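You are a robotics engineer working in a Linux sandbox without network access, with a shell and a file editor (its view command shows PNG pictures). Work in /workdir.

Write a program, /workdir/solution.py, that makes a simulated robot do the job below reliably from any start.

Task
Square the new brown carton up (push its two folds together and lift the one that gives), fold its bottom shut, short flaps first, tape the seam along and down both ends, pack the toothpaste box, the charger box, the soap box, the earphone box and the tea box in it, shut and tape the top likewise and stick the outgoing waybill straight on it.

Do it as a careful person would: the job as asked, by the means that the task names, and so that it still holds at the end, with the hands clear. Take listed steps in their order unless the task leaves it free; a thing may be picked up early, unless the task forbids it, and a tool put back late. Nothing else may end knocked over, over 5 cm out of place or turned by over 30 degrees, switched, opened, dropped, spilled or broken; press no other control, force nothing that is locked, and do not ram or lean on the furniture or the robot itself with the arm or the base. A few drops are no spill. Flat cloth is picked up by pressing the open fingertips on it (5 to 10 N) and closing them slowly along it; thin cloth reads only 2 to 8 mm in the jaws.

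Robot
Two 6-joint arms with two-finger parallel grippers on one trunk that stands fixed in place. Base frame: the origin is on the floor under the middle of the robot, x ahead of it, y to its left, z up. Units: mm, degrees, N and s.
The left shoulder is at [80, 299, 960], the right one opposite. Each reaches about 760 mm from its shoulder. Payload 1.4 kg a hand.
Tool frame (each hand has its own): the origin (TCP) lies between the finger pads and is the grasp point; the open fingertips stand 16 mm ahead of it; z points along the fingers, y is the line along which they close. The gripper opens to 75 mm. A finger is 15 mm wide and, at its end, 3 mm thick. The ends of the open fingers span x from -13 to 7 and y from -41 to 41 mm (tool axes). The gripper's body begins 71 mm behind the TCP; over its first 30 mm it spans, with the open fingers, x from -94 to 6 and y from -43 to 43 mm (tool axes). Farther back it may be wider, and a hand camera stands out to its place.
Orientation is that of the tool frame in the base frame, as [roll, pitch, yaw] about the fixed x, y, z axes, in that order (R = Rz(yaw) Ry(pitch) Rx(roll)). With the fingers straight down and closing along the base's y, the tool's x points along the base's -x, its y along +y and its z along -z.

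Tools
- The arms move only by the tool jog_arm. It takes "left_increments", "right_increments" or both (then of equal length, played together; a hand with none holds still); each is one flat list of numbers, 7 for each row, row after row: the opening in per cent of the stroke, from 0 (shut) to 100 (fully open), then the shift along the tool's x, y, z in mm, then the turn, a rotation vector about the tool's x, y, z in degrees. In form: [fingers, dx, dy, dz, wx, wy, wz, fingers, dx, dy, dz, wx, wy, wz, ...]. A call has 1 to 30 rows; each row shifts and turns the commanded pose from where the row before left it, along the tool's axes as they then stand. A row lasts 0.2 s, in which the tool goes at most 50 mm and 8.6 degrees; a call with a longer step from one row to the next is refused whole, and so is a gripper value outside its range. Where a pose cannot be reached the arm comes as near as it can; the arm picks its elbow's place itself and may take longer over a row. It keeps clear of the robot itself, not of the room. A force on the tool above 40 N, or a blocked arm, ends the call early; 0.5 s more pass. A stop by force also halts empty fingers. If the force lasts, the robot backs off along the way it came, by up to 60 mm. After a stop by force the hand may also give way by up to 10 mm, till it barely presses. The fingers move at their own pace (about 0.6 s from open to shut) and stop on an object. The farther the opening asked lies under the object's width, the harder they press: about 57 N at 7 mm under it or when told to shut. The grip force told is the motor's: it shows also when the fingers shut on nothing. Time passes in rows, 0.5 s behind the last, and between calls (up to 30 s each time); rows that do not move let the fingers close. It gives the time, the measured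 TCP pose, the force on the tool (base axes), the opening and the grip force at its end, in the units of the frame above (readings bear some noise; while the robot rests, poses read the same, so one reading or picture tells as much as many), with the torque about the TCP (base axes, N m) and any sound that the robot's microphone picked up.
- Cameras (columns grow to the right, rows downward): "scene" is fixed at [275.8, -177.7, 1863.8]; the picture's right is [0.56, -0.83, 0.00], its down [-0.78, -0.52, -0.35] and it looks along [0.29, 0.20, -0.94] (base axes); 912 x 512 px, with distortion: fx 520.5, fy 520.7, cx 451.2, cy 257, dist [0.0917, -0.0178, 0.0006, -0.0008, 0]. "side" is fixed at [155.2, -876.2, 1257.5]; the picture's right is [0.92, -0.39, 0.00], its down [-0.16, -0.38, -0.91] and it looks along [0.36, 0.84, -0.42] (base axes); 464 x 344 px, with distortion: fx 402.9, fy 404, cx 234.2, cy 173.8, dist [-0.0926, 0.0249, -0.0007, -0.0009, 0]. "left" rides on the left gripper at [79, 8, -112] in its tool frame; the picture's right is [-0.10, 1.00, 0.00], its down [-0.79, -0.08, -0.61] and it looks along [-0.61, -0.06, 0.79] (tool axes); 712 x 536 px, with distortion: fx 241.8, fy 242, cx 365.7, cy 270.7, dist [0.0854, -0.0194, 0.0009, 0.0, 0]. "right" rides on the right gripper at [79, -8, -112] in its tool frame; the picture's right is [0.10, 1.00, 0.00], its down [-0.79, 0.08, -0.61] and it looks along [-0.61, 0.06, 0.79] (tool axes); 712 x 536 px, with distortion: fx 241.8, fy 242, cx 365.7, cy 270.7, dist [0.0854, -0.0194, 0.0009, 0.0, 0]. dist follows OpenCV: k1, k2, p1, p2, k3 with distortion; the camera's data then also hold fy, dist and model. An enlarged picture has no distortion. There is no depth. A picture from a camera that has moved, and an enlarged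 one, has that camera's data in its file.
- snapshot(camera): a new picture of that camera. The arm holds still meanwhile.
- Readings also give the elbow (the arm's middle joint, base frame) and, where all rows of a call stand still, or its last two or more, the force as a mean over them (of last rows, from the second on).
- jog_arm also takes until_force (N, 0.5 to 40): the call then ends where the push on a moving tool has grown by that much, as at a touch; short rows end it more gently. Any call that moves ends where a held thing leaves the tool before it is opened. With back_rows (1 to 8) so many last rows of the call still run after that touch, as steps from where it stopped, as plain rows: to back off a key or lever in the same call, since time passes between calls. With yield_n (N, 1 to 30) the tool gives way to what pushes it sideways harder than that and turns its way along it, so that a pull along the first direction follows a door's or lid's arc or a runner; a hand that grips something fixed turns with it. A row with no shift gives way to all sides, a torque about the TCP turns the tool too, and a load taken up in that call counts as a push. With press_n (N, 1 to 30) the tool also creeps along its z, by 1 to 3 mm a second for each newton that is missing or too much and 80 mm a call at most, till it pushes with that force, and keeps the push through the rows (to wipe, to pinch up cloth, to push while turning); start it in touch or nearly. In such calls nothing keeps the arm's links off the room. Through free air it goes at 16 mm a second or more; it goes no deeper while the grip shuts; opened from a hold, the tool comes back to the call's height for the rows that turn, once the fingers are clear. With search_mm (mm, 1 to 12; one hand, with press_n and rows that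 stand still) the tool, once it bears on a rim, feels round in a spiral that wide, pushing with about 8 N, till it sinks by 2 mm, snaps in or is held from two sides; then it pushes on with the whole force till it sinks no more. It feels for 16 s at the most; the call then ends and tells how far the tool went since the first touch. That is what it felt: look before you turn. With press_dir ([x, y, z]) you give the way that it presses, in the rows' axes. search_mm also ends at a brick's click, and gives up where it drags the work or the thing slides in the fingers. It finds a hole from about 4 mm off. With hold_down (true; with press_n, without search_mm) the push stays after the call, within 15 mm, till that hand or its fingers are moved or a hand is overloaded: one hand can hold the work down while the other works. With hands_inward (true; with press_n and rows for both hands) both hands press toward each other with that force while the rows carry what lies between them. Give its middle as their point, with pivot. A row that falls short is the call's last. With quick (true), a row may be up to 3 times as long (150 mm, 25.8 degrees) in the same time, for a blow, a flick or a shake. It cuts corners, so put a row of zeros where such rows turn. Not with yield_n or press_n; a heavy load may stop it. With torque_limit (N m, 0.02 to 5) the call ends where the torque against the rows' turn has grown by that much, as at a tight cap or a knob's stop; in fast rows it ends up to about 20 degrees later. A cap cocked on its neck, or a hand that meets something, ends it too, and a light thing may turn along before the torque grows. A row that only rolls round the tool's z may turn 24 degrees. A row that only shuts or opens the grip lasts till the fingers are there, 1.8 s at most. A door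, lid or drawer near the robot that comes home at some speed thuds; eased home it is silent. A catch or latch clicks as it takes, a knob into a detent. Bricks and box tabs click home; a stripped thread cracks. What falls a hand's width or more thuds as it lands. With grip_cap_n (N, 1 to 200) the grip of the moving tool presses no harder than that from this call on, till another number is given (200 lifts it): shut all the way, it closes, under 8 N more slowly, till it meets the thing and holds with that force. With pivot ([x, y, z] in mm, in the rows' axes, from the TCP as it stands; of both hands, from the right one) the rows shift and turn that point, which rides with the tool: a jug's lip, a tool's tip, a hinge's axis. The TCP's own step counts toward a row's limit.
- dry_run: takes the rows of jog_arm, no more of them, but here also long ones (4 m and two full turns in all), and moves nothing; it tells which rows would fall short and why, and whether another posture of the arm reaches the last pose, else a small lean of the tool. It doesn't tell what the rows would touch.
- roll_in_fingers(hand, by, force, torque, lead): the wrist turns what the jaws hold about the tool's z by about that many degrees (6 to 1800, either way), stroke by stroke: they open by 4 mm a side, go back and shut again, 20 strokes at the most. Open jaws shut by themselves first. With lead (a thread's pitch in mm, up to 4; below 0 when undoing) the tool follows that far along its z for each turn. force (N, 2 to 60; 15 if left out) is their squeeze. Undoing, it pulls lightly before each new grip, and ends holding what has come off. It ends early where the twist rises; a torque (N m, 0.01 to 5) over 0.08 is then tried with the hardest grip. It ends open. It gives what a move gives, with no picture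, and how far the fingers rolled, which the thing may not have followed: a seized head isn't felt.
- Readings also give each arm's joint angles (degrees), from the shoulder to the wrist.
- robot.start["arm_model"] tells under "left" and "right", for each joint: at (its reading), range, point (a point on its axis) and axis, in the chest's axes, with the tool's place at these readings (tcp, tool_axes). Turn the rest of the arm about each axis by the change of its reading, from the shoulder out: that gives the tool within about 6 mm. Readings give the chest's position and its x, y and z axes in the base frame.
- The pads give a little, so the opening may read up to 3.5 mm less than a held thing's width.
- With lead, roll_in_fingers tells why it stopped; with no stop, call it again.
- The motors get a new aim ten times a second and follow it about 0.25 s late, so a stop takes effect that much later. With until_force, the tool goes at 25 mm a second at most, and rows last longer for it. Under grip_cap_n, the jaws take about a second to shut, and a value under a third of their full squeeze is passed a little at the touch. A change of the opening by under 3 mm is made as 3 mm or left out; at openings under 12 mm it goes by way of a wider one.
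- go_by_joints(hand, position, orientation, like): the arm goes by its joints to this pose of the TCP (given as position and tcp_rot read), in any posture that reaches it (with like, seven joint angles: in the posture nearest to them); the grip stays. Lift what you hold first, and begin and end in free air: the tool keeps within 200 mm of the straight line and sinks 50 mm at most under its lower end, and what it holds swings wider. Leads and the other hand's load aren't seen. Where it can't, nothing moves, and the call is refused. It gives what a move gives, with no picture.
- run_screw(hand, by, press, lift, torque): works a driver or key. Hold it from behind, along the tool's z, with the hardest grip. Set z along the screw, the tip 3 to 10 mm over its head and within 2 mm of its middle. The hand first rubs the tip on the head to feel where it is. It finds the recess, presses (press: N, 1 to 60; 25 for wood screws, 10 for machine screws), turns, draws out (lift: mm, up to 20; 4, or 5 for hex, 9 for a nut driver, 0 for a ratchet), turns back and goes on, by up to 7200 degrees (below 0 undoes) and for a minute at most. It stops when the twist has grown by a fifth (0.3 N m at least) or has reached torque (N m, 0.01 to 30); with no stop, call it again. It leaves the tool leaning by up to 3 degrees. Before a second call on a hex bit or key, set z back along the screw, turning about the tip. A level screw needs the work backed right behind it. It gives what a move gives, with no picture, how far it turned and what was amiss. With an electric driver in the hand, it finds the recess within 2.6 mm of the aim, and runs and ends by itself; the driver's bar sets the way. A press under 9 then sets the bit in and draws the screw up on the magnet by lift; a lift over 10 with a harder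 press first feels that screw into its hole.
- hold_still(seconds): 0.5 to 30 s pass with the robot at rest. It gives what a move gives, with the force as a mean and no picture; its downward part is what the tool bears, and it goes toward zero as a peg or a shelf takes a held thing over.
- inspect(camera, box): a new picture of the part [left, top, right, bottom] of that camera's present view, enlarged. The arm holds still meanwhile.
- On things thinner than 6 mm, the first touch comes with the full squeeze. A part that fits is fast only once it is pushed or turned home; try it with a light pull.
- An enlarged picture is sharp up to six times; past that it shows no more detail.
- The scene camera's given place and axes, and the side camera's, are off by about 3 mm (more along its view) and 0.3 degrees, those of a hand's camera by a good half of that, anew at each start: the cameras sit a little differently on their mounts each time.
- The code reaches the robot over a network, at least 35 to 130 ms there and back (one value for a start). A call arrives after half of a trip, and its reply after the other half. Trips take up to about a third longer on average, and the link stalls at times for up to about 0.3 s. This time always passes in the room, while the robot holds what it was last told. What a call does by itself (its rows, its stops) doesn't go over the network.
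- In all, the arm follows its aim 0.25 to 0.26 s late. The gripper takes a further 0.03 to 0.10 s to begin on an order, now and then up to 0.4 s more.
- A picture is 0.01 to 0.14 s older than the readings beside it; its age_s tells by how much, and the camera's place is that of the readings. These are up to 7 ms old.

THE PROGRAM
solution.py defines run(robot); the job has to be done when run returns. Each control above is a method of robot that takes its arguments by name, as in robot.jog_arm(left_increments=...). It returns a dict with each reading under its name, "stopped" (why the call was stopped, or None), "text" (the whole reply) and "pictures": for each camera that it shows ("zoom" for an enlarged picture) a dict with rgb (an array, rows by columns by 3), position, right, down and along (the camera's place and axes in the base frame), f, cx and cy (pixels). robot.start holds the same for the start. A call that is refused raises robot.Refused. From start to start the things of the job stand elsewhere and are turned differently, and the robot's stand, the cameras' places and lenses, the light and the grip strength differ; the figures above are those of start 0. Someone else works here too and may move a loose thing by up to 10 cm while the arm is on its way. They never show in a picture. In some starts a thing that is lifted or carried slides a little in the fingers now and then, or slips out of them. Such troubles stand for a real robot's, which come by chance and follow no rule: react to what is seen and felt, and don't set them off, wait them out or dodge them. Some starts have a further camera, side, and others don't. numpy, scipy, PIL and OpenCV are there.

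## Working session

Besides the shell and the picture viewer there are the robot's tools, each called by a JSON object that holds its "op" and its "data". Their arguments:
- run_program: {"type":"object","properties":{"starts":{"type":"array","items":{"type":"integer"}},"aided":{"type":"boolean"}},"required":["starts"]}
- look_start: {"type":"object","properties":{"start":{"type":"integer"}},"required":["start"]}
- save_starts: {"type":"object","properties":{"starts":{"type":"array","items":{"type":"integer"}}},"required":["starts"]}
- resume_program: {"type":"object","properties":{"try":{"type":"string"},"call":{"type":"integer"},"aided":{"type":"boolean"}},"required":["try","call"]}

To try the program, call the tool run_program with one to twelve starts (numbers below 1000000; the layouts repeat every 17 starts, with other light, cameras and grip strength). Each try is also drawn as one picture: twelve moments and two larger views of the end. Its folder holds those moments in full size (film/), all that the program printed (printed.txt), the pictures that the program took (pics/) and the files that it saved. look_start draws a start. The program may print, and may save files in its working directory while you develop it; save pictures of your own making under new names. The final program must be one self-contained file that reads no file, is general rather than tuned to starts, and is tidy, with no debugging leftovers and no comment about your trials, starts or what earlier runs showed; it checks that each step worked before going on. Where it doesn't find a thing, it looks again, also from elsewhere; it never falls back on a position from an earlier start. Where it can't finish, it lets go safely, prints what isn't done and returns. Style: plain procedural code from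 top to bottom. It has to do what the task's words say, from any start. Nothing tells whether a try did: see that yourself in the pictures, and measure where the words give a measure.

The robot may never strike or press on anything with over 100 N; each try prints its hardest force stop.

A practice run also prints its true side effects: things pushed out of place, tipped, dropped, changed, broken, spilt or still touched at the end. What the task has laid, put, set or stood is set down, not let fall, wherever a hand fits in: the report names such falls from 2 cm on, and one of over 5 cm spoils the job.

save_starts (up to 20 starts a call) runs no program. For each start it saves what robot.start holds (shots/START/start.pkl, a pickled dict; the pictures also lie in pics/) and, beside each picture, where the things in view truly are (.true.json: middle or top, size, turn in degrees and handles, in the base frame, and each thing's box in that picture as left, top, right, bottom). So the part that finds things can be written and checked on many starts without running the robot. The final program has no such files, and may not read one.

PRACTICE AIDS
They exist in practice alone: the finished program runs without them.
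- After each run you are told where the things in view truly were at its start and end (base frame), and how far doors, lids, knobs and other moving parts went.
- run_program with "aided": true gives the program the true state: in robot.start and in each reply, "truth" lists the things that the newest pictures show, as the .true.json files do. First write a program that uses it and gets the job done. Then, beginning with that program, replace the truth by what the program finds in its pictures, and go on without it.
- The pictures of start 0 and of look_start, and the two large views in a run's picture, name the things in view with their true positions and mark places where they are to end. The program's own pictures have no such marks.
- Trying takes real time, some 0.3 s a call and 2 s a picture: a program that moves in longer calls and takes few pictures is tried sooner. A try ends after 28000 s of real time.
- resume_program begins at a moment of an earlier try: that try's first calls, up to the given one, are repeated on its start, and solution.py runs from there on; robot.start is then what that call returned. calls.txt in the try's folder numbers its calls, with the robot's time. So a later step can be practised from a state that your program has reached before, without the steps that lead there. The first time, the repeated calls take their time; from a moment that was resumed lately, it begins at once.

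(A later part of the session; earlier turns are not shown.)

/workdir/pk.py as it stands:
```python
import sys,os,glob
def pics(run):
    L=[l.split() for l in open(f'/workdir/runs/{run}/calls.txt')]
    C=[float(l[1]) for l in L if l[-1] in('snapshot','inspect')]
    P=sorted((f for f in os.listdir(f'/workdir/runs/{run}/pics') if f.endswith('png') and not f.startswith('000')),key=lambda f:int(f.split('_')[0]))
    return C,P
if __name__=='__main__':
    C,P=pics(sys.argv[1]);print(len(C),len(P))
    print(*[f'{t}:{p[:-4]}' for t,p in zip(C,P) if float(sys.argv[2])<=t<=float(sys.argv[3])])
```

{"op": "run_program", "data": {"starts": [247,248,249,250,251,252,253,254,255,256,257,258]}}

```text
start 247: the program ran to its end; ended at 2195 s after 1491 calls; force stops 0; side effects: none; picture: runs/170_start247/film.png
truly, at the start (base frame, mm): new brown carton middle [302.0, 110.0, 752.0], turned -77.0 degrees; toothpaste box middle [207.0, 385.0, 767.0], turned 70.0 degrees; new brown carton inside top [259.0, 100.0, 828.0], turned -77.0 degrees; charger box middle [523.0, 171.0, 767.0], turned -101.0 degrees; soap box middle [308.0, 459.0, 765.0], turned -104.0 degrees; earphone box middle [311.0, 332.0, 764.0], turned 179.0 degrees; tea box middle [420.0, 348.0, 770.0], turned 105.0 degrees; outgoing waybill middle [217.0, -445.0, 825.0], turned -86.0 degrees; new brown carton back bottom flap middle [249.0, -56.0, 761.0], turned to 0.0 degrees (shut 90.0, open 0.0); new brown carton back wall middle [335.0, -36.0, 761.0], turned to 178.0 degrees (shut 90.0, open 0.0); new brown carton right bottom flap middle [260.0, -89.0, 754.0], turned to -0.0 degrees (shut 90.0, open 0.0); new brown carton right wall middle [343.0, -71.0, 754.0], turned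 to 2.0 degrees (shut 90.0, open 0.0); new brown carton front bottom flap middle [216.0, 90.0, 752.0], turned to 0.0 degrees (shut 90.0, open 0.0); new brown carton back top flap middle [422.0, -17.0, 761.0], turned to 0.0 degrees (shut 90.0, open 0.0); new brown carton left bottom flap middle [212.0, 126.0, 758.0], turned to 0.0 degrees (shut 90.0, open 0.0); new brown carton left wall middle [295.0, 144.0, 758.0], turned to 2.0 degrees (shut 90.0, open 0.0)
truly, at the end (base frame, mm): new brown carton middle [480.0, -10.0, 802.0], turned -128.0 degrees; toothpaste box middle [433.0, -4.0, 774.0], turned 52.0 degrees; new brown carton inside top [420.0, 37.0, 758.0], turned -128.0 degrees; charger box middle [408.0, 72.0, 773.0], turned 55.0 degrees; soap box middle [363.0, 7.0, 772.0], turned 53.0 degrees; earphone box middle [363.0, 14.0, 801.0], turned -127.0 degrees; tea box middle [434.0, 3.0, 811.0], turned -127.0 degrees; outgoing waybill middle [447.0, 13.0, 855.0], turned -37.0 degrees; label feeder middle [253.0, -442.0, 787.0], turned -86.0 degrees; blue tape gun middle [332.0, -271.0, 779.0], turned 0.0 degrees; door lever middle [-11.0, 572.0, 1021.0], turned to -0.0 degrees (shut 0.0, open 40.0); new brown carton back wall middle [359.0, 84.0, 802.0], turned to 90.6 degrees (shut 90.0, open 0.0); new brown carton back top flap middle [388.0, 61.0, 853.0], turned to 89.7 degrees (shut 90.0, open 0.0); new brown carton right wall middle [349.0, -50.0, 802.0], turned to 89.4 degrees (shut 90.0, open 0.0); new brown carton right top flap middle [373.0, -20.0, 849.0], turned to 90.0 degrees (shut 90.0, open 0.0); new brown carton left top flap middle [465.0, 95.0, 849.0], turned to 90.7 degrees (shut 90.0, open 0.0)
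truly, parts that move: new brown carton back bottom flap turns from 90 (shut) to 0 (open) degrees: 0 at the start, -12.1 to 90.4 on the way, 90 at the end; new brown carton back wall turns from 90 (shut) to 0 (open) degrees: 178 at the start, 45 to 178 on the way, 90.6 at the end; new brown carton right bottom flap turns from 90 (shut) to 0 (open) degrees: -0 at the start, -0.6 to 144.1 on the way, 89.7 at the end; new brown carton right wall turns from 90 (shut) to 0 (open) degrees: 2 at the start, 2 to 135 on the way, 89.4 at the end; new brown carton front bottom flap turns from 90 (shut) to 0 (open) degrees: 0 at the start, 0 to 90.4 on the way, 90 at the end; new brown carton back top flap turns from 90 (shut) to 0 (open) degrees: 0 at the start, -6.2 to 90.4 on the way, 89.7 at the end; new brown carton left bottom flap turns from 90 (shut) to 0 (open) degrees: 0 at the start, -0.4 to 149.7 on the way, 89.7 at the end; new brown carton left wall turns from 90 (shut) to 0 (open) degrees: 2 at the start, 2 to 135 on the way, 89.4 at the end
Done.

start 248: the program ran to its end; ended at 2004 s after 1267 calls; force stops 1, the hardest at 40 N; side effects: none; picture: runs/170_start248/film.png
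truly, at the start (base frame, mm): new brown carton middle [478.0, 118.0, 752.0], turned -89.0 degrees; toothpaste box middle [331.0, 329.0, 767.0], turned -89.0 degrees; new brown carton inside top [433.0, 118.0, 828.0], turned -89.0 degrees; charger box middle [673.0, 205.0, 767.0], turned 64.0 degrees; soap box middle [715.0, 365.0, 765.0], turned 126.0 degrees; earphone box middle [451.0, 366.0, 764.0], turned -98.0 degrees; tea box middle [541.0, 412.0, 770.0], turned -83.0 degrees; outgoing waybill middle [457.0, -440.0, 825.0], turned -91.0 degrees; new brown carton back bottom flap middle [391.0, -33.0, 761.0], turned to 0.0 degrees (shut 90.0, open 0.0); new brown carton right bottom flap middle [395.0, -68.0, 754.0], turned to -0.0 degrees (shut 90.0, open 0.0); new brown carton left bottom flap middle [392.0, 152.0, 758.0], turned to 0.0 degrees (shut 90.0, open 0.0); new brown carton front bottom flap middle [389.0, 117.0, 752.0], turned to 0.0 degrees (shut 90.0, open 0.0); new brown carton back wall middle [480.0, -31.0, 761.0], turned to 178.0 degrees (shut 90.0, open 0.0); new brown carton right wall middle [480.0, -67.0, 754.0], turned to 2.0 degrees (shut 90.0, open 0.0); new brown carton left wall middle [477.0, 154.0, 758.0], turned to 2.0 degrees (shut 90.0, open 0.0); door lever middle [139.0, 572.0, 1021.0], turned to -0.0 degrees (shut 0.0, open 40.0)
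truly, at the end (base frame, mm): new brown carton middle [483.0, -6.0, 802.0], turned -125.0 degrees; toothpaste box middle [437.0, -2.0, 774.0], turned -124.0 degrees; new brown carton inside top [420.0, 38.0, 758.0], turned -125.0 degrees; charger box middle [404.0, 67.0, 773.0], turned 60.0 degrees; soap box middle [356.0, -5.0, 772.0], turned 57.0 degrees; earphone box middle [358.0, 5.0, 801.0], turned 56.0 degrees; tea box middle [433.0, 2.0, 811.0], turned 55.0 degrees; outgoing waybill middle [449.0, 17.0, 855.0], turned -35.0 degrees; door lever middle [139.0, 572.0, 1021.0], turned to -0.0 degrees (shut 0.0, open 40.0); new brown carton back wall middle [356.0, 80.0, 802.0], turned to 91.1 degrees (shut 90.0, open 0.0); new brown carton back top flap middle [387.0, 58.0, 853.0], turned to 89.7 degrees (shut 90.0, open 0.0); new brown carton right wall middle [355.0, -55.0, 802.0], turned to 88.9 degrees (shut 90.0, open 0.0); new brown carton right top flap middle [377.0, -23.0, 849.0], turned to 90.0 degrees (shut 90.0, open 0.0); new brown carton left top flap middle [462.0, 97.0, 848.0], turned to 91.3 degrees (shut 90.0, open 0.0); blue tape gun middle [479.0, -267.0, 779.0], turned 8.0 degrees; new brown carton left wall middle [483.0, 128.0, 802.0], turned to 88.9 degrees (shut 90.0, open 0.0)
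truly, parts that move: new brown carton back bottom flap turns from 90 (shut) to 0 (open) degrees: 0 at the start, -10.6 to 90.4 on the way, 90 at the end; new brown carton right bottom flap turns from 90 (shut) to 0 (open) degrees: -0 at the start, -0 to 148.1 on the way, 89.7 at the end; new brown carton left bottom flap turns from 90 (shut) to 0 (open) degrees: 0 at the start, -0.2 to 149.9 on the way, 89.7 at the end; new brown carton front bottom flap turns from 90 (shut) to 0 (open) degrees: 0 at the start, -0.3 to 90.4 on the way, 90 at the end; new brown carton back wall turns from 90 (shut) to 0 (open) degrees: 178 at the start, 45 to 178 on the way, 91.1 at the end; new brown carton right wall turns from 90 (shut) to 0 (open) degrees: 2 at the start, 2 to 135 on the way, 88.9 at the end; new brown carton left wall turns from 90 (shut) to 0 (open) degrees: 2 at the start, 2 to 107 on the way, 88.9 at the end; door lever turns from 0 (shut) to 40 (open) degrees: -0 at the start, -0 to -0 on the way, -0 at the end
Done.

start 249: the program ran to its end; ended at 1834 s after 1169 calls; force stops 0; side effects: none; picture: runs/170_start249/film.png
truly, at the start (base frame, mm): new brown carton middle [408.0, 67.0, 752.0], turned -105.0 degrees; toothpaste box middle [276.0, 359.0, 767.0], turned 95.0 degrees; new brown carton inside top [365.0, 79.0, 828.0], turned -105.0 degrees; charger box middle [364.0, 342.0, 767.0], turned -57.0 degrees; soap box middle [567.0, 417.0, 765.0], turned -71.0 degrees; earphone box middle [491.0, 238.0, 764.0], turned 88.0 degrees; tea box middle [453.0, 465.0, 770.0], turned 150.0 degrees; outgoing waybill middle [359.0, -446.0, 825.0], turned -64.0 degrees; new brown carton back bottom flap middle [283.0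, -54.0, 761.0], turned to 0.0 degrees (shut 90.0, open 0.0); new brown carton right bottom flap middle [278.0, -89.0, 754.0], turned to -0.0 degrees (shut 90.0, open 0.0); new brown carton back wall middle [369.0, -78.0, 761.0], turned to 178.0 degrees (shut 90.0, open 0.0); new brown carton right wall middle [360.0, -112.0, 754.0], turned to 2.0 degrees (shut 90.0, open 0.0); new brown carton front bottom flap middle [323.0, 90.0, 752.0], turned to 0.0 degrees (shut 90.0, open 0.0); new brown carton left bottom flap middle [336.0, 123.0, 758.0], turned to 0.0 degrees (shut 90.0, open 0.0); new brown carton left wall middle [418.0, 101.0, 758.0], turned to 2.0 degrees (shut 90.0, open 0.0); new brown carton back top flap middle [455.0, -101.0, 761.0], turned to 0.0 degrees (shut 90.0, open 0.0)
truly, at the end (base frame, mm): new brown carton middle [517.0, 38.0, 802.0], turned -120.0 degrees; toothpaste box middle [473.0, 39.0, 774.0], turned -119.0 degrees; new brown carton inside top [451.0, 77.0, 758.0], turned -120.0 degrees; charger box middle [435.0, 110.0, 773.0], turned -117.0 degrees; soap box middle [394.0, 37.0, 772.0], turned 60.0 degrees; earphone box middle [395.0, 45.0, 801.0], turned 61.0 degrees; tea box middle [464.0, 42.0, 811.0], turned -121.0 degrees; outgoing waybill middle [482.0, 60.0, 855.0], turned -30.0 degrees; door lever middle [89.0, 572.0, 1021.0], turned to -0.0 degrees (shut 0.0, open 40.0); label feeder middle [391.0, -430.0, 787.0], turned -64.0 degrees; new brown carton back wall middle [384.0, 115.0, 802.0], turned to 90.5 degrees (shut 90.0, open 0.0); new brown carton back top flap middle [416.0, 96.0, 853.0], turned to 89.3 degrees (shut 90.0, open 0.0); new brown carton left top flap middle [488.0, 140.0, 849.0], turned to 90.0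 degrees (shut 90.0, open 0.0); blue tape gun middle [472.0, -256.0, 779.0], turned 1.0 degrees; new brown carton left wall middle [507.0, 173.0, 802.0], turned to 89.5 degrees (shut 90.0, open 0.0); new brown carton right top flap middle [413.0, 13.0, 849.0], turned to 90.0 degrees (shut 90.0, open 0.0)
truly, parts that move: new brown carton back bottom flap turns from 90 (shut) to 0 (open) degrees: 0 at the start, -10.2 to 90.4 on the way, 90 at the end; new brown carton right bottom flap turns from 90 (shut) to 0 (open) degrees: -0 at the start, -0.3 to 145.8 on the way, 89.7 at the end; new brown carton back wall turns from 90 (shut) to 0 (open) degrees: 178 at the start, 45 to 178 on the way, 90.5 at the end; new brown carton right wall turns from 90 (shut) to 0 (open) degrees: 2 at the start, 2 to 135 on the way, 89.5 at the end; new brown carton front bottom flap turns from 90 (shut) to 0 (open) degrees: 0 at the start, 0 to 90.4 on the way, 90 at the end; new brown carton left bottom flap turns from 90 (shut) to 0 (open) degrees: 0 at the start, -0.1 to 150.4 on the way, 89.7 at the end; new brown carton left wall turns from 90 (shut) to 0 (open) degrees: 2 at the start, 2 to 105 on the way, 89.5 at the end; new brown carton back top flap turns from 90 (shut) to 0 (open) degrees: 0 at the start, -1.5 to 90.3 on the way, 89.3 at the end
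Done.

start 250: the program ran to its end; ended at 1722 s after 1113 calls; force stops 0; side effects: none; picture: runs/170_start250/film.png
truly, at the start (base frame, mm): new brown carton middle [400.0, 10.0, 752.0], turned -90.0 degrees; toothpaste box middle [410.0, 199.0, 767.0], turned -15.0 degrees; new brown carton inside top [355.0, 10.0, 828.0], turned -90.0 degrees; charger box middle [437.0, 389.0, 767.0], turned -44.0 degrees; soap box middle [403.0, 290.0, 765.0], turned 5.0 degrees; earphone box middle [576.0, 178.0, 764.0], turned 97.0 degrees; tea box middle [312.0, 344.0, 770.0], turned -112.0 degrees; outgoing waybill middle [390.0, -505.0, 825.0], turned -90.0 degrees; label feeder middle [426.0, -505.0, 787.0], turned -90.0 degrees; blue tape gun middle [434.0, -356.0, 779.0], turned 10.0 degrees; new brown carton left bottom flap middle [315.0, 45.0, 758.0], turned to 0.0 degrees (shut 90.0, open 0.0); new brown carton left wall middle [400.0, 45.0, 758.0], turned to 2.0 degrees (shut 90.0, open 0.0); new brown carton front bottom flap middle [311.0, 10.0, 752.0], turned to 0.0 degrees (shut 90.0, open 0.0); door lever middle [89.0, 472.0, 1021.0], turned to -0.0 degrees (shut 0.0, open 40.0); new brown carton left top flap middle [485.0, 45.0, 758.0], turned to 0.0 degrees (shut 90.0, open 0.0); new brown carton right bottom flap middle [315.0, -175.0, 754.0], turned to -0.0 degrees (shut 90.0, open 0.0)
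truly, at the end (base frame, mm): new brown carton middle [470.0, -17.0, 802.0], turned -133.0 degrees; toothpaste box middle [430.0, -1.0, 774.0], turned -133.0 degrees; new brown carton inside top [414.0, 36.0, 758.0], turned -133.0 degrees; charger box middle [404.0, 70.0, 773.0], turned 50.0 degrees; soap box middle [347.0, 4.0, 772.0], turned -133.0 degrees; earphone box middle [354.0, 17.0, 801.0], turned 47.0 degrees; tea box middle [426.0, -2.0, 811.0], turned -132.0 degrees; outgoing waybill middle [440.0, 10.0, 855.0], turned -41.0 degrees; door lever middle [89.0, 472.0, 1021.0], turned to -0.0 degrees (shut 0.0, open 40.0); new brown carton back wall middle [359.0, 89.0, 802.0], turned to 89.9 degrees (shut 90.0, open 0.0); new brown carton back top flap middle [386.0, 63.0, 853.0], turned to 89.7 degrees (shut 90.0, open 0.0); blue tape gun middle [434.0, -356.0, 779.0], turned 10.0 degrees; new brown carton right wall middle [337.0, -45.0, 802.0], turned to 90.1 degrees (shut 90.0, open 0.0); new brown carton right top flap middle [364.0, -18.0, 849.0], turned to 90.0 degrees (shut 90.0, open 0.0); new brown carton left top flap middle [465.0, 89.0, 849.0], turned to 90.0 degrees (shut 90.0, open 0.0); label feeder middle [426.0, -505.0, 787.0], turned -90.0 degrees
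truly, parts that move: new brown carton left bottom flap turns from 90 (shut) to 0 (open) degrees: 0 at the start, -0.9 to 149.2 on the way, 89.7 at the end; new brown carton left wall turns from 90 (shut) to 0 (open) degrees: 2 at the start, 2 to 108.8 on the way, 90.1 at the end; new brown carton front bottom flap turns from 90 (shut) to 0 (open) degrees: 0 at the start, 0 to 90.4 on the way, 90 at the end; door lever turns from 0 (shut) to 40 (open) degrees: -0 at the start, -0 to -0 on the way, -0 at the end; new brown carton left top flap turns from 90 (shut) to 0 (open) degrees: 0 at the start, 0 to 150.4 on the way, 90 at the end; new brown carton right bottom flap turns from 90 (shut) to 0 (open) degrees: -0 at the start, -0 to 146.8 on the way, 89.7 at the end; new brown carton right wall turns from 90 (shut) to 0 (open) degrees: 2 at the start, 2 to 135 on the way, 90.1 at the end; new brown carton back bottom flap turns from 90 (shut) to 0 (open) degrees: 0 at the start, -10.2 to 90.4 on the way, 90 at the end
Done.

start 251: the program ran to its end; ended at 1913 s after 1185 calls; force stops 0; side effects: none; picture: runs/170_start251/film.png
truly, at the start (base frame, mm): new brown carton middle [381.0, 122.0, 752.0], turned -77.0 degrees; toothpaste box middle [364.0, 427.0, 767.0], turned -64.0 degrees; new brown carton inside top [338.0, 112.0, 828.0], turned -77.0 degrees; charger box middle [571.0, 468.0, 767.0], turned -26.0 degrees; soap box middle [629.0, 335.0, 765.0], turned -42.0 degrees; earphone box middle [556.0, 224.0, 764.0], turned 77.0 degrees; tea box middle [671.0, 159.0, 770.0], turned -74.0 degrees; outgoing waybill middle [379.0, -427.0, 825.0], turned -78.0 degrees; new brown carton back bottom flap middle [329.0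, -44.0, 761.0], turned to 0.0 degrees (shut 90.0, open 0.0); new brown carton right bottom flap middle [341.0, -77.0, 754.0], turned to -0.0 degrees (shut 90.0, open 0.0); new brown carton left bottom flap middle [291.0, 137.0, 758.0], turned to 0.0 degrees (shut 90.0, open 0.0); new brown carton back wall middle [415.0, -24.0, 761.0], turned to 178.0 degrees (shut 90.0, open 0.0); new brown carton front bottom flap middle [295.0, 102.0, 752.0], turned to 0.0 degrees (shut 90.0, open 0.0); new brown carton left wall middle [373.0, 156.0, 758.0], turned to 2.0 degrees (shut 90.0, open 0.0); new brown carton right wall middle [423.0, -58.0, 754.0], turned to 2.0 degrees (shut 90.0, open 0.0); new brown carton left top flap middle [456.0, 176.0, 758.0], turned to 0.0 degrees (shut 90.0, open 0.0)
truly, at the end (base frame, mm): new brown carton middle [473.0, -21.0, 802.0], turned -132.0 degrees; toothpaste box middle [428.0, -8.0, 774.0], turned 45.0 degrees; new brown carton inside top [416.0, 30.0, 758.0], turned -132.0 degrees; charger box middle [406.0, 61.0, 773.0], turned 50.0 degrees; soap box middle [345.0, -1.0, 772.0], turned -136.0 degrees; earphone box middle [348.0, 11.0, 801.0], turned 45.0 degrees; tea box middle [424.0, -5.0, 811.0], turned -132.0 degrees; outgoing waybill middle [442.0, 4.0, 855.0], turned -41.0 degrees; door lever middle [139.0, 572.0, 1021.0], turned to -0.0 degrees (shut 0.0, open 40.0); new brown carton back wall middle [356.0, 78.0, 802.0], turned to 91.7 degrees (shut 90.0, open 0.0); label feeder middle [415.0, -419.0, 787.0], turned -78.0 degrees; new brown carton back top flap middle [384.0, 53.0, 853.0], turned to 89.7 degrees (shut 90.0, open 0.0); new brown carton right wall middle [339.0, -54.0, 802.0], turned to 88.3 degrees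 (shut 90.0, open 0.0); new brown carton right top flap middle [364.0, -25.0, 849.0], turned to 90.0 degrees (shut 90.0, open 0.0); new brown carton left top flap middle [464.0, 83.0, 849.0], turned to 90.4 degrees (shut 90.0, open 0.0); new brown carton left wall middle [489.0, 112.0, 802.0], turned to 88.3 degrees (shut 90.0, open 0.0)
truly, parts that move: new brown carton back bottom flap turns from 90 (shut) to 0 (open) degrees: 0 at the start, -10 to 90.3 on the way, 90 at the end; new brown carton right bottom flap turns from 90 (shut) to 0 (open) degrees: -0 at the start, -0 to 146.2 on the way, 89.7 at the end; new brown carton left bottom flap turns from 90 (shut) to 0 (open) degrees: 0 at the start, -0.7 to 150.2 on the way, 89.7 at the end; new brown carton back wall turns from 90 (shut) to 0 (open) degrees: 178 at the start, 45 to 178 on the way, 91.7 at the end; new brown carton front bottom flap turns from 90 (shut) to 0 (open) degrees: 0 at the start, 0 to 90.4 on the way, 90 at the end; new brown carton left wall turns from 90 (shut) to 0 (open) degrees: 2 at the start, 2 to 106 on the way, 88.3 at the end; new brown carton right wall turns from 90 (shut) to 0 (open) degrees: 2 at the start, 2 to 135 on the way, 88.3 at the end; new brown carton left top flap turns from 90 (shut) to 0 (open) degrees: 0 at the start, -1.5 to 150.8 on the way, 90.4 at the end
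Done.

start 252: the program ran to its end; ended at 1714 s after 1142 calls; force stops 0; side effects: none; picture: runs/170_start252/film.png
truly, at the start (base frame, mm): new brown carton middle [400.0, 110.0, 752.0], turned -90.0 degrees; toothpaste box middle [300.0, 350.0, 767.0], turned -87.0 degrees; new brown carton inside top [355.0, 110.0, 828.0], turned -90.0 degrees; charger box middle [580.0, 115.0, 767.0], turned 153.0 degrees; soap box middle [403.0, 390.0, 765.0], turned 5.0 degrees; earphone box middle [608.0, 253.0, 764.0], turned -71.0 degrees; tea box middle [545.0, 479.0, 770.0], turned 30.0 degrees; outgoing waybill middle [390.0, -405.0, 825.0], turned -90.0 degrees; label feeder middle [426.0, -405.0, 787.0], turned -90.0 degrees; new brown carton left bottom flap middle [315.0, 145.0, 758.0], turned to 0.0 degrees (shut 90.0, open 0.0); blue tape gun middle [434.0, -256.0, 779.0], turned 10.0 degrees; new brown carton left wall middle [400.0, 145.0, 758.0], turned to 2.0 degrees (shut 90.0, open 0.0); new brown carton front bottom flap middle [311.0, 110.0, 752.0], turned to 0.0 degrees (shut 90.0, open 0.0); new brown carton left top flap middle [485.0, 145.0, 758.0], turned to 0.0 degrees (shut 90.0, open 0.0); new brown carton front top flap middle [489.0, 110.0, 752.0], turned to 0.0 degrees (shut 90.0, open 0.0); folded orange t-shirt middle [448.0, -633.0, 781.0], turned -89.0 degrees
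truly, at the end (base frame, mm): new brown carton middle [468.0, -12.0, 802.0], turned -126.0 degrees; toothpaste box middle [422.0, 0.0, 774.0], turned 54.0 degrees; new brown carton inside top [406.0, 33.0, 758.0], turned -126.0 degrees; charger box middle [386.0, 65.0, 773.0], turned -122.0 degrees; soap box middle [340.0, -4.0, 772.0], turned -128.0 degrees; tea box middle [420.0, 4.0, 811.0], turned -126.0 degrees; outgoing waybill middle [434.0, 10.0, 855.0], turned -35.0 degrees; door lever middle [89.0, 572.0, 1021.0], turned to -0.0 degrees (shut 0.0, open 40.0); new brown carton back wall middle [344.0, 78.0, 802.0], turned to 90.2 degrees (shut 90.0, open 0.0); label feeder middle [426.0, -405.0, 787.0], turned -90.0 degrees; new brown carton back top flap middle [375.0, 56.0, 853.0], turned to 89.7 degrees (shut 90.0, open 0.0); blue tape gun middle [432.0, -249.0, 779.0], turned 11.0 degrees; new brown carton right wall middle [340.0, -57.0, 802.0], turned to 89.8 degrees (shut 90.0, open 0.0); new brown carton right top flap middle [362.0, -26.0, 849.0], turned to 90.0 degrees (shut 90.0, open 0.0); new brown carton left top flap middle [450.0, 93.0, 849.0], turned to 90.6 degrees (shut 90.0, open 0.0); new brown carton left wall middle [472.0, 123.0, 802.0], turned to 89.8 degrees (shut 90.0, open 0.0)
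truly, parts that move: new brown carton left bottom flap turns from 90 (shut) to 0 (open) degrees: 0 at the start, 0 to 150 on the way, 89.7 at the end; new brown carton left wall turns from 90 (shut) to 0 (open) degrees: 2 at the start, 2 to 108.1 on the way, 89.8 at the end; new brown carton front bottom flap turns from 90 (shut) to 0 (open) degrees: 0 at the start, -0.1 to 90.4 on the way, 90 at the end; new brown carton left top flap turns from 90 (shut) to 0 (open) degrees: 0 at the start, 0 to 151.9 on the way, 90.6 at the end; new brown carton front top flap turns from 90 (shut) to 0 (open) degrees: 0 at the start, -9.1 to 90.3 on the way, 90.3 at the end; door lever turns from 0 (shut) to 40 (open) degrees: -0 at the start, -0 to -0 on the way, -0 at the end; new brown carton right bottom flap turns from 90 (shut) to 0 (open) degrees: -0 at the start, -0 to 145 on the way, 89.7 at the end; new brown carton back bottom flap turns from 90 (shut) to 0 (open) degrees: 0 at the start, -9.2 to 90.4 on the way, 90 at the end
Done.

start 253: the program ran to its end; ended at 1641 s after 1076 calls; force stops 0; side effects: none; picture: runs/170_start253/film.png
truly, at the start (base frame, mm): new brown carton middle [382.0, 56.0, 752.0], turned -83.0 degrees; toothpaste box middle [326.0, 326.0, 767.0], turned -137.0 degrees; new brown carton inside top [338.0, 51.0, 828.0], turned -83.0 degrees; charger box middle [459.0, 268.0, 767.0], turned 134.0 degrees; soap box middle [463.0, 440.0, 765.0], turned 146.0 degrees; earphone box middle [587.0, 210.0, 764.0], turned -173.0 degrees; tea box middle [592.0, 394.0, 770.0], turned 4.0 degrees; outgoing waybill middle [457.0, -478.0, 825.0], turned -85.0 degrees; new brown carton back bottom flap middle [311.0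, -103.0, 761.0], turned to 0.0 degrees (shut 90.0, open 0.0); new brown carton right bottom flap middle [319.0, -137.0, 754.0], turned to -0.0 degrees (shut 90.0, open 0.0); new brown carton front bottom flap middle [294.0, 46.0, 752.0], turned to 0.0 degrees (shut 90.0, open 0.0); new brown carton back wall middle [400.0, -93.0, 761.0], turned to 178.0 degrees (shut 90.0, open 0.0); new brown carton left bottom flap middle [294.0, 82.0, 758.0], turned to 0.0 degrees (shut 90.0, open 0.0); new brown carton right wall middle [404.0, -128.0, 754.0], turned to 2.0 degrees (shut 90.0, open 0.0); new brown carton left wall middle [378.0, 91.0, 758.0], turned to 2.0 degrees (shut 90.0, open 0.0); new brown carton back top flap middle [488.0, -82.0, 761.0], turned to 0.0 degrees (shut 90.0, open 0.0)
truly, at the end (base frame, mm): new brown carton middle [476.0, -10.0, 802.0], turned -134.0 degrees; toothpaste box middle [428.0, -1.0, 774.0], turned 47.0 degrees; new brown carton inside top [421.0, 44.0, 758.0], turned -134.0 degrees; charger box middle [407.0, 74.0, 773.0], turned 49.0 degrees; soap box middle [353.0, 14.0, 772.0], turned -135.0 degrees; earphone box middle [353.0, 19.0, 801.0], turned 44.0 degrees; tea box middle [425.0, 3.0, 811.0], turned -133.0 degrees; outgoing waybill middle [448.0, 13.0, 855.0], turned -45.0 degrees; door lever middle [89.0, 522.0, 1021.0], turned to -0.0 degrees (shut 0.0, open 40.0); new brown carton back wall middle [361.0, 93.0, 802.0], turned to 92.2 degrees (shut 90.0, open 0.0); new brown carton back top flap middle [389.0, 66.0, 853.0], turned to 89.6 degrees (shut 90.0, open 0.0); blue tape gun middle [450.0, -291.0, 779.0], turned 16.0 degrees; new brown carton right wall middle [341.0, -39.0, 802.0], turned to 87.8 degrees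 (shut 90.0, open 0.0); new brown carton right top flap middle [367.0, -11.0, 849.0], turned to 90.0 degrees (shut 90.0, open 0.0); new brown carton left top flap middle [471.0, 94.0, 849.0], turned to 90.4 degrees (shut 90.0, open 0.0); new brown carton back bottom flap middle [389.0, 66.0, 752.0], turned to 90.0 degrees (shut 90.0, open 0.0)
truly, parts that move: new brown carton back bottom flap turns from 90 (shut) to 0 (open) degrees: 0 at the start, -11.4 to 90.3 on the way, 90 at the end; new brown carton right bottom flap turns from 90 (shut) to 0 (open) degrees: -0 at the start, -0.2 to 147.2 on the way, 89.7 at the end; new brown carton front bottom flap turns from 90 (shut) to 0 (open) degrees: 0 at the start, 0 to 90.3 on the way, 90 at the end; new brown carton back wall turns from 90 (shut) to 0 (open) degrees: 178 at the start, 45 to 178 on the way, 92.2 at the end; new brown carton left bottom flap turns from 90 (shut) to 0 (open) degrees: 0 at the start, -0.8 to 149.6 on the way, 89.7 at the end; new brown carton right wall turns from 90 (shut) to 0 (open) degrees: 2 at the start, 2 to 135 on the way, 87.8 at the end; new brown carton left wall turns from 90 (shut) to 0 (open) degrees: 2 at the start, 2 to 108.8 on the way, 87.8 at the end; new brown carton back top flap turns from 90 (shut) to 0 (open) degrees: 0 at the start, -1 to 90.4 on the way, 89.6 at the end
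Done.

start 254: the program ran to its end; ended at 1963 s after 1225 calls; force stops 0; side effects: none; picture: runs/170_start254/film.png
truly, at the start (base frame, mm): new brown carton middle [500.0, 110.0, 752.0], turned -90.0 degrees; toothpaste box middle [378.0, 442.0, 767.0], turned -103.0 degrees; new brown carton inside top [455.0, 110.0, 828.0], turned -90.0 degrees; charger box middle [420.0, 312.0, 767.0], turned 28.0 degrees; soap box middle [568.0, 400.0, 765.0], turned 120.0 degrees; earphone box middle [683.0, 219.0, 764.0], turned 124.0 degrees; tea box middle [666.0, 398.0, 770.0], turned -55.0 degrees; outgoing waybill middle [490.0, -405.0, 825.0], turned -90.0 degrees; new brown carton back bottom flap middle [411.0, -40.0, 761.0], turned to 0.0 degrees (shut 90.0, open 0.0); new brown carton right bottom flap middle [415.0, -75.0, 754.0], turned to -0.0 degrees (shut 90.0, open 0.0); new brown carton front bottom flap middle [411.0, 110.0, 752.0], turned to 0.0 degrees (shut 90.0, open 0.0); door lever middle [189.0, 572.0, 1021.0], turned to -0.0 degrees (shut 0.0, open 40.0); new brown carton left bottom flap middle [415.0, 145.0, 758.0], turned to 0.0 degrees (shut 90.0, open 0.0); new brown carton back wall middle [500.0, -40.0, 761.0], turned to 178.0 degrees (shut 90.0, open 0.0); new brown carton right wall middle [500.0, -75.0, 754.0], turned to 2.0 degrees (shut 90.0, open 0.0); new brown carton left wall middle [500.0, 145.0, 758.0], turned to 2.0 degrees (shut 90.0, open 0.0)
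truly, at the end (base frame, mm): new brown carton middle [519.0, -6.0, 802.0], turned -123.0 degrees; toothpaste box middle [478.0, 6.0, 774.0], turned -121.0 degrees; new brown carton inside top [454.0, 35.0, 758.0], turned -123.0 degrees; charger box middle [440.0, 67.0, 773.0], turned -120.0 degrees; soap box middle [394.0, -6.0, 772.0], turned 57.0 degrees; earphone box middle [397.0, 7.0, 801.0], turned 57.0 degrees; tea box middle [471.0, 0.0, 811.0], turned 57.0 degrees; outgoing waybill middle [488.0, 15.0, 855.0], turned -32.0 degrees; door lever middle [189.0, 572.0, 1021.0], turned to -0.0 degrees (shut 0.0, open 40.0); new brown carton back wall middle [390.0, 77.0, 802.0], turned to 89.9 degrees (shut 90.0, open 0.0); new brown carton back top flap middle [422.0, 57.0, 853.0], turned to 89.6 degrees (shut 90.0, open 0.0); new brown carton right wall middle [394.0, -58.0, 802.0], turned to 90.1 degrees (shut 90.0, open 0.0); new brown carton right top flap middle [415.0, -27.0, 849.0], turned to 90.0 degrees (shut 90.0, open 0.0); new brown carton left top flap middle [494.0, 97.0, 849.0], turned to 90.5 degrees (shut 90.0, open 0.0); door middle [-100.0, 572.0, 999.0], turned to 0.0 degrees (shut 0.0, open 100.0); label feeder middle [526.0, -405.0, 787.0], turned -90.0 degrees
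truly, parts that move: new brown carton back bottom flap turns from 90 (shut) to 0 (open) degrees: 0 at the start, -10.2 to 90.4 on the way, 90 at the end; new brown carton right bottom flap turns from 90 (shut) to 0 (open) degrees: -0 at the start, -0 to 141.5 on the way, 89.7 at the end; new brown carton front bottom flap turns from 90 (shut) to 0 (open) degrees: 0 at the start, 0 to 90.4 on the way, 90 at the end; door lever turns from 0 (shut) to 40 (open) degrees: -0 at the start, -0 to -0 on the way, -0 at the end; new brown carton left bottom flap turns from 90 (shut) to 0 (open) degrees: 0 at the start, 0 to 150.9 on the way, 89.7 at the end; new brown carton back wall turns from 90 (shut) to 0 (open) degrees: 178 at the start, 45 to 178 on the way, 89.9 at the end; new brown carton right wall turns from 90 (shut) to 0 (open) degrees: 2 at the start, 2 to 135 on the way, 90.1 at the end; new brown carton left wall turns from 90 (shut) to 0 (open) degrees: 2 at the start, 2 to 106.3 on the way, 90.1 at the end
Done.

start 255: the program ran to its end; ended at 2620 s after 1719 calls; force stops 0; side effects: none; picture: runs/170_start255/film.png
truly, at the start (base frame, mm): new brown carton middle [505.0, 99.0, 752.0], turned -68.0 degrees; toothpaste box middle [484.0, 305.0, 767.0], turned -7.0 degrees; new brown carton inside top [463.0, 82.0, 828.0], turned -68.0 degrees; charger box middle [617.0, 342.0, 767.0], turned -9.0 degrees; soap box middle [493.0, 398.0, 765.0], turned 154.0 degrees; earphone box middle [725.0, 379.0, 764.0], turned 6.0 degrees; tea box middle [676.0, 196.0, 770.0], turned 105.0 degrees; outgoing waybill middle [545.0, -448.0, 825.0], turned -69.0 degrees; new brown carton left bottom flap middle [413.0, 100.0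, 758.0], turned to 0.0 degrees (shut 90.0, open 0.0); new brown carton front bottom flap middle [422.0, 66.0, 752.0], turned to 0.0 degrees (shut 90.0, open 0.0); new brown carton left wall middle [492.0, 131.0, 758.0], turned to 2.0 degrees (shut 90.0, open 0.0); new brown carton back bottom flap middle [478.0, -74.0, 761.0], turned to 0.0 degrees (shut 90.0, open 0.0); new brown carton right bottom flap middle [495.0, -105.0, 754.0], turned to -0.0 degrees (shut 90.0, open 0.0); new brown carton left top flap middle [571.0, 163.0, 758.0], turned to 0.0 degrees (shut 90.0, open 0.0); new brown carton back wall middle [560.0, -41.0, 761.0], turned to 178.0 degrees (shut 90.0, open 0.0); new brown carton front top flap middle [587.0, 132.0, 752.0], turned to 0.0 degrees (shut 90.0, open 0.0)
truly, at the end (base frame, mm): new brown carton middle [519.0, 3.0, 802.0], turned -125.0 degrees; toothpaste box middle [472.0, 6.0, 774.0], turned -124.0 degrees; new brown carton inside top [456.0, 47.0, 758.0], turned -125.0 degrees; charger box middle [440.0, 75.0, 773.0], turned 58.0 degrees; soap box middle [397.0, 6.0, 772.0], turned 55.0 degrees; earphone box middle [399.0, 13.0, 801.0], turned -121.0 degrees; tea box middle [469.0, 12.0, 811.0], turned 56.0 degrees; outgoing waybill middle [489.0, 23.0, 855.0], turned -34.0 degrees; door lever middle [189.0, 572.0, 1021.0], turned to -0.0 degrees (shut 0.0, open 40.0); new brown carton back wall middle [390.0, 86.0, 802.0], turned to 92.4 degrees (shut 90.0, open 0.0); new brown carton back top flap middle [421.0, 64.0, 853.0], turned to 89.7 degrees (shut 90.0, open 0.0); new brown carton right wall middle [390.0, -47.0, 802.0], turned to 87.6 degrees (shut 90.0, open 0.0); new brown carton right top flap middle [411.0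, -15.0, 849.0], turned to 90.0 degrees (shut 90.0, open 0.0); new brown carton left top flap middle [498.0, 105.0, 849.0], turned to 90.8 degrees (shut 90.0, open 0.0); door middle [-100.0, 572.0, 999.0], turned to 0.0 degrees (shut 0.0, open 100.0); new brown carton left wall middle [518.0, 137.0, 802.0], turned to 87.6 degrees (shut 90.0, open 0.0)
truly, parts that move: new brown carton left bottom flap turns from 90 (shut) to 0 (open) degrees: 0 at the start, 0 to 150.5 on the way, 89.7 at the end; new brown carton front bottom flap turns from 90 (shut) to 0 (open) degrees: 0 at the start, 0 to 90.4 on the way, 90 at the end; new brown carton left wall turns from 90 (shut) to 0 (open) degrees: 2 at the start, 2 to 106.3 on the way, 87.6 at the end; new brown carton back bottom flap turns from 90 (shut) to 0 (open) degrees: 0 at the start, -11.6 to 90.4 on the way, 90 at the end; new brown carton right bottom flap turns from 90 (shut) to 0 (open) degrees: -0 at the start, -0.3 to 142.9 on the way, 89.7 at the end; new brown carton left top flap turns from 90 (shut) to 0 (open) degrees: 0 at the start, -1.4 to 151.4 on the way, 90.8 at the end; new brown carton back wall turns from 90 (shut) to 0 (open) degrees: 178 at the start, 45 to 178 on the way, 92.4 at the end; new brown carton front top flap turns from 90 (shut) to 0 (open) degrees: 0 at the start, -10.7 to 90.3 on the way, 90.3 at the end
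Done.

start 256: the program ran to its end; ended at 1692 s after 1083 calls; force stops 0; side effects: none; picture: runs/170_start256/film.png
truly, at the start (base frame, mm): new brown carton middle [542.0, 140.0, 752.0], turned -103.0 degrees; toothpaste box middle [337.0, 377.0, 767.0], turned -102.0 degrees; new brown carton inside top [498.0, 149.0, 828.0], turned -103.0 degrees; charger box middle [432.0, 334.0, 767.0], turned -159.0 degrees; soap box middle [501.0, 439.0, 765.0], turned 71.0 degrees; earphone box middle [554.0, 339.0, 764.0], turned 0.0 degrees; tea box middle [604.0, 479.0, 770.0], turned -55.0 degrees; outgoing waybill middle [537.0, -392.0, 825.0], turned -95.0 degrees; new brown carton back bottom flap middle [422.0, 13.0, 761.0], turned to 0.0 degrees (shut 90.0, open 0.0); new brown carton right bottom flap middle [418.0, -22.0, 754.0], turned to -0.0 degrees (shut 90.0, open 0.0); new brown carton left bottom flap middle [467.0, 192.0, 758.0], turned to 0.0 degrees (shut 90.0, open 0.0); new brown carton front bottom flap middle [455.0, 159.0, 752.0], turned to 0.0 degrees (shut 90.0, open 0.0); new brown carton back wall middle [509.0, -7.0, 761.0], turned to 178.0 degrees (shut 90.0, open 0.0); door lever middle [139.0, 622.0, 1021.0], turned to -0.0 degrees (shut 0.0, open 40.0); new brown carton left wall middle [549.0, 174.0, 758.0], turned to 2.0 degrees (shut 90.0, open 0.0); new brown carton right top flap middle [584.0, -60.0, 754.0], turned to -0.0 degrees (shut 90.0, open 0.0)
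truly, at the end (base frame, mm): new brown carton middle [464.0, -13.0, 802.0], turned -132.0 degrees; toothpaste box middle [423.0, -1.0, 774.0], turned 48.0 degrees; new brown carton inside top [407.0, 39.0, 758.0], turned -132.0 degrees; charger box middle [398.0, 70.0, 773.0], turned 51.0 degrees; soap box middle [345.0, 7.0, 772.0], turned -133.0 degrees; earphone box middle [343.0, 12.0, 801.0], turned -133.0 degrees; tea box middle [422.0, 7.0, 811.0], turned 49.0 degrees; outgoing waybill middle [433.0, 11.0, 855.0], turned -42.0 degrees; door lever middle [139.0, 622.0, 1021.0], turned to -0.0 degrees (shut 0.0, open 40.0); new brown carton back wall middle [350.0, 91.0, 802.0], turned to 89.7 degrees (shut 90.0, open 0.0); new brown carton back top flap middle [378.0, 65.0, 853.0], turned to 89.7 degrees (shut 90.0, open 0.0); new brown carton right wall middle [332.0, -44.0, 802.0], turned to 90.3 degrees (shut 90.0, open 0.0); new brown carton right top flap middle [358.0, -16.0, 849.0], turned to 90.0 degrees (shut 90.0, open 0.0); new brown carton left top flap middle [456.0, 94.0, 849.0], turned to 90.4 degrees (shut 90.0, open 0.0); new brown carton back bottom flap middle [378.0, 65.0, 752.0], turned to 90.0 degrees (shut 90.0, open 0.0); new brown carton left wall middle [481.0, 122.0, 802.0], turned to 90.3 degrees (shut 90.0, open 0.0)
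truly, parts that move: new brown carton back bottom flap turns from 90 (shut) to 0 (open) degrees: 0 at the start, -10.7 to 90.4 on the way, 90 at the end; new brown carton right bottom flap turns from 90 (shut) to 0 (open) degrees: -0 at the start, -0.4 to 146.7 on the way, 89.7 at the end; new brown carton left bottom flap turns from 90 (shut) to 0 (open) degrees: 0 at the start, 0 to 150.2 on the way, 89.7 at the end; new brown carton front bottom flap turns from 90 (shut) to 0 (open) degrees: 0 at the start, -0.1 to 90.4 on the way, 90 at the end; new brown carton back wall turns from 90 (shut) to 0 (open) degrees: 178 at the start, 45 to 178 on the way, 89.7 at the end; door lever turns from 0 (shut) to 40 (open) degrees: -0 at the start, -0 to -0 on the way, -0 at the end; new brown carton left wall turns from 90 (shut) to 0 (open) degrees: 2 at the start, 2 to 135 on the way, 90.3 at the end; new brown carton right top flap turns from 90 (shut) to 0 (open) degrees: -0 at the start, -0.3 to 97.1 on the way, 90 at the end
Done.

start 257: the program ran to its end; ended at 1949 s after 1189 calls; force stops 0; side effects: none; picture: runs/170_start257/film.png
truly, at the start (base frame, mm): new brown carton middle [509.0, 150.0, 752.0], turned -91.0 degrees; toothpaste box middle [387.0, 363.0, 767.0], turned 108.0 degrees; new brown carton inside top [465.0, 152.0, 828.0], turned -91.0 degrees; charger box middle [661.0, 464.0, 767.0], turned -62.0 degrees; soap box middle [537.0, 459.0, 765.0], turned -123.0 degrees; earphone box middle [710.0, 148.0, 764.0], turned 177.0 degrees; tea box middle [566.0, 330.0, 770.0], turned 38.0 degrees; outgoing waybill middle [380.0, -389.0, 825.0], turned -87.0 degrees; new brown carton back bottom flap middle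 [417.0, 3.0, 761.0], turned to 0.0 degrees (shut 90.0, open 0.0); new brown carton right bottom flap middle [420.0, -32.0, 754.0], turned to -0.0 degrees (shut 90.0, open 0.0); new brown carton left bottom flap middle [425.0, 188.0, 758.0], turned to 0.0 degrees (shut 90.0, open 0.0); new brown carton front bottom flap middle [421.0, 153.0, 752.0], turned to 0.0 degrees (shut 90.0, open 0.0); new brown carton left wall middle [510.0, 186.0, 758.0], turned to 2.0 degrees (shut 90.0, open 0.0); new brown carton back wall middle [506.0, 1.0, 761.0], turned to 178.0 degrees (shut 90.0, open 0.0); new brown carton right wall middle [505.0, -35.0, 754.0], turned to 2.0 degrees (shut 90.0, open 0.0); new brown carton left top flap middle [595.0, 184.0, 758.0], turned to 0.0 degrees (shut 90.0, open 0.0)
truly, at the end (base frame, mm): new brown carton middle [508.0, -9.0, 802.0], turned -130.0 degrees; toothpaste box middle [470.0, -1.0, 774.0], turned -131.0 degrees; new brown carton inside top [449.0, 41.0, 758.0], turned -130.0 degrees; charger box middle [440.0, 71.0, 773.0], turned 50.0 degrees; soap box middle [391.0, 10.0, 772.0], turned 49.0 degrees; earphone box middle [390.0, 14.0, 801.0], turned 52.0 degrees; tea box middle [465.0, 5.0, 811.0], turned -130.0 degrees; outgoing waybill middle [473.0, 16.0, 855.0], turned -40.0 degrees; label feeder middle [416.0, -387.0, 787.0], turned -87.0 degrees; new brown carton back wall middle [389.0, 89.0, 802.0], turned to 90.9 degrees (shut 90.0, open 0.0); new brown carton back top flap middle [419.0, 65.0, 853.0], turned to 89.7 degrees (shut 90.0, open 0.0); new brown carton right wall middle [376.0, -45.0, 802.0], turned to 89.1 degrees (shut 90.0, open 0.0); new brown carton right top flap middle [401.0, -15.0, 849.0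], turned to 90.0 degrees (shut 90.0, open 0.0); new brown carton left top flap middle [497.0, 96.0, 849.0], turned to 90.6 degrees (shut 90.0, open 0.0); new brown carton back bottom flap middle [419.0, 65.0, 752.0], turned to 90.0 degrees (shut 90.0, open 0.0); new brown carton left wall middle [521.0, 126.0, 802.0], turned to 89.1 degrees (shut 90.0, open 0.0)
truly, parts that move: new brown carton back bottom flap turns from 90 (shut) to 0 (open) degrees: 0 at the start, -10.7 to 90.4 on the way, 90 at the end; new brown carton right bottom flap turns from 90 (shut) to 0 (open) degrees: -0 at the start, -0.3 to 149 on the way, 89.7 at the end; new brown carton left bottom flap turns from 90 (shut) to 0 (open) degrees: 0 at the start, -0.2 to 149.8 on the way, 89.7 at the end; new brown carton front bottom flap turns from 90 (shut) to 0 (open) degrees: 0 at the start, 0 to 90.4 on the way, 90 at the end; new brown carton left wall turns from 90 (shut) to 0 (open) degrees: 2 at the start, 2 to 105.5 on the way, 89.1 at the end; new brown carton back wall turns from 90 (shut) to 0 (open) degrees: 178 at the start, 45 to 178 on the way, 90.9 at the end; new brown carton right wall turns from 90 (shut) to 0 (open) degrees: 2 at the start, 2 to 135 on the way, 89.1 at the end; new brown carton left top flap turns from 90 (shut) to 0 (open) degrees: 0 at the start, 0 to 149.9 on the way, 90.6 at the end
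Done.

start 258: the program ran to its end; ended at 1835 s after 1166 calls; force stops 0; side effects: none; picture: runs/170_start258/film.png
truly, at the start (base frame, mm): new brown carton middle [364.0, 23.0, 752.0], turned -71.0 degrees; toothpaste box middle [408.0, 337.0, 767.0], turned 174.0 degrees; new brown carton inside top [322.0, 9.0, 828.0], turned -71.0 degrees; charger box middle [341.0, 250.0, 767.0], turned -30.0 degrees; soap box middle [429.0, 431.0, 765.0], turned 87.0 degrees; earphone box middle [642.0, 289.0, 764.0], turned 58.0 degrees; tea box middle [592.0, 41.0, 770.0], turned 61.0 degrees; outgoing waybill middle [311.0, -490.0, 825.0], turned -94.0 degrees; label feeder middle [347.0, -492.0, 787.0], turned -94.0 degrees; new brown carton left wall middle [353.0, 56.0, 758.0], turned to 2.0 degrees (shut 90.0, open 0.0); new brown carton left top flap middle [433.0, 84.0, 758.0], turned to 0.0 degrees (shut 90.0, open 0.0); new brown carton left bottom flap middle [273.0, 29.0, 758.0], turned to 0.0 degrees (shut 90.0, open 0.0); new brown carton front top flap middle [448.0, 52.0, 752.0], turned to 0.0 degrees (shut 90.0, open 0.0); blue tape gun middle [448.0, -284.0, 779.0], turned 11.0 degrees; new brown carton front bottom flap middle [280.0, -5.0, 752.0], turned to 0.0 degrees (shut 90.0, open 0.0); new brown carton right bottom flap middle [344.0, -179.0, 754.0], turned to -0.0 degrees (shut 90.0, open 0.0)
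truly, at the end (base frame, mm): new brown carton middle [473.0, -21.0, 802.0], turned -129.0 degrees; toothpaste box middle [427.0, -12.0, 774.0], turned 50.0 degrees; new brown carton inside top [413.0, 28.0, 758.0], turned -129.0 degrees; charger box middle [402.0, 61.0, 773.0], turned 54.0 degrees; soap box middle [351.0, -3.0, 772.0], turned -130.0 degrees; earphone box middle [352.0, 3.0, 801.0], turned -129.0 degrees; tea box middle [423.0, -7.0, 811.0], turned 50.0 degrees; outgoing waybill middle [441.0, 4.0, 855.0], turned -39.0 degrees; door lever middle [89.0, 522.0, 1021.0], turned to -0.0 degrees (shut 0.0, open 40.0); label feeder middle [347.0, -492.0, 787.0], turned -94.0 degrees; new brown carton back wall middle [354.0, 76.0, 802.0], turned to 90.3 degrees (shut 90.0, open 0.0); new brown carton back top flap middle [383.0, 52.0, 853.0], turned to 89.6 degrees (shut 90.0, open 0.0); new brown carton right wall middle [342.0, -59.0, 802.0], turned to 89.7 degrees (shut 90.0, open 0.0); new brown carton right top flap middle [366.0, -29.0, 849.0], turned to 90.0 degrees (shut 90.0, open 0.0); blue tape gun middle [451.0, -286.0, 779.0], turned 10.0 degrees; new brown carton left top flap middle [460.0, 84.0, 849.0], turned to 90.2 degrees (shut 90.0, open 0.0)
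truly, parts that move: new brown carton left wall turns from 90 (shut) to 0 (open) degrees: 2 at the start, 2 to 107.6 on the way, 89.7 at the end; new brown carton left top flap turns from 90 (shut) to 0 (open) degrees: 0 at the start, -0.4 to 150.9 on the way, 90.2 at the end; new brown carton left bottom flap turns from 90 (shut) to 0 (open) degrees: 0 at the start, -0.5 to 150.1 on the way, 89.7 at the end; new brown carton front top flap turns from 90 (shut) to 0 (open) degrees: 0 at the start, -12.1 to 90.3 on the way, 90.3 at the end; new brown carton front bottom flap turns from 90 (shut) to 0 (open) degrees: 0 at the start, 0 to 90.4 on the way, 90 at the end; new brown carton right bottom flap turns from 90 (shut) to 0 (open) degrees: -0 at the start, -0.3 to 145.3 on the way, 89.7 at the end; door lever turns from 0 (shut) to 40 (open) degrees: -0 at the start, -0 to -0 on the way, -0 at the end; new brown carton back bottom flap turns from 90 (shut) to 0 (open) degrees: 0 at the start, -11.9 to 90.4 on the way, 90 at the end
Done.
```

```bash
cd /workdir && python vf.py 170 && grep -l "left the tool" runs/170_*/* 2>/dev/null; ls runs/170_start248; cat runs/170_start248/printed.txt
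```

```text
calls.txt
film
film.png
pics
printed.txt
solution.py
Done.
```

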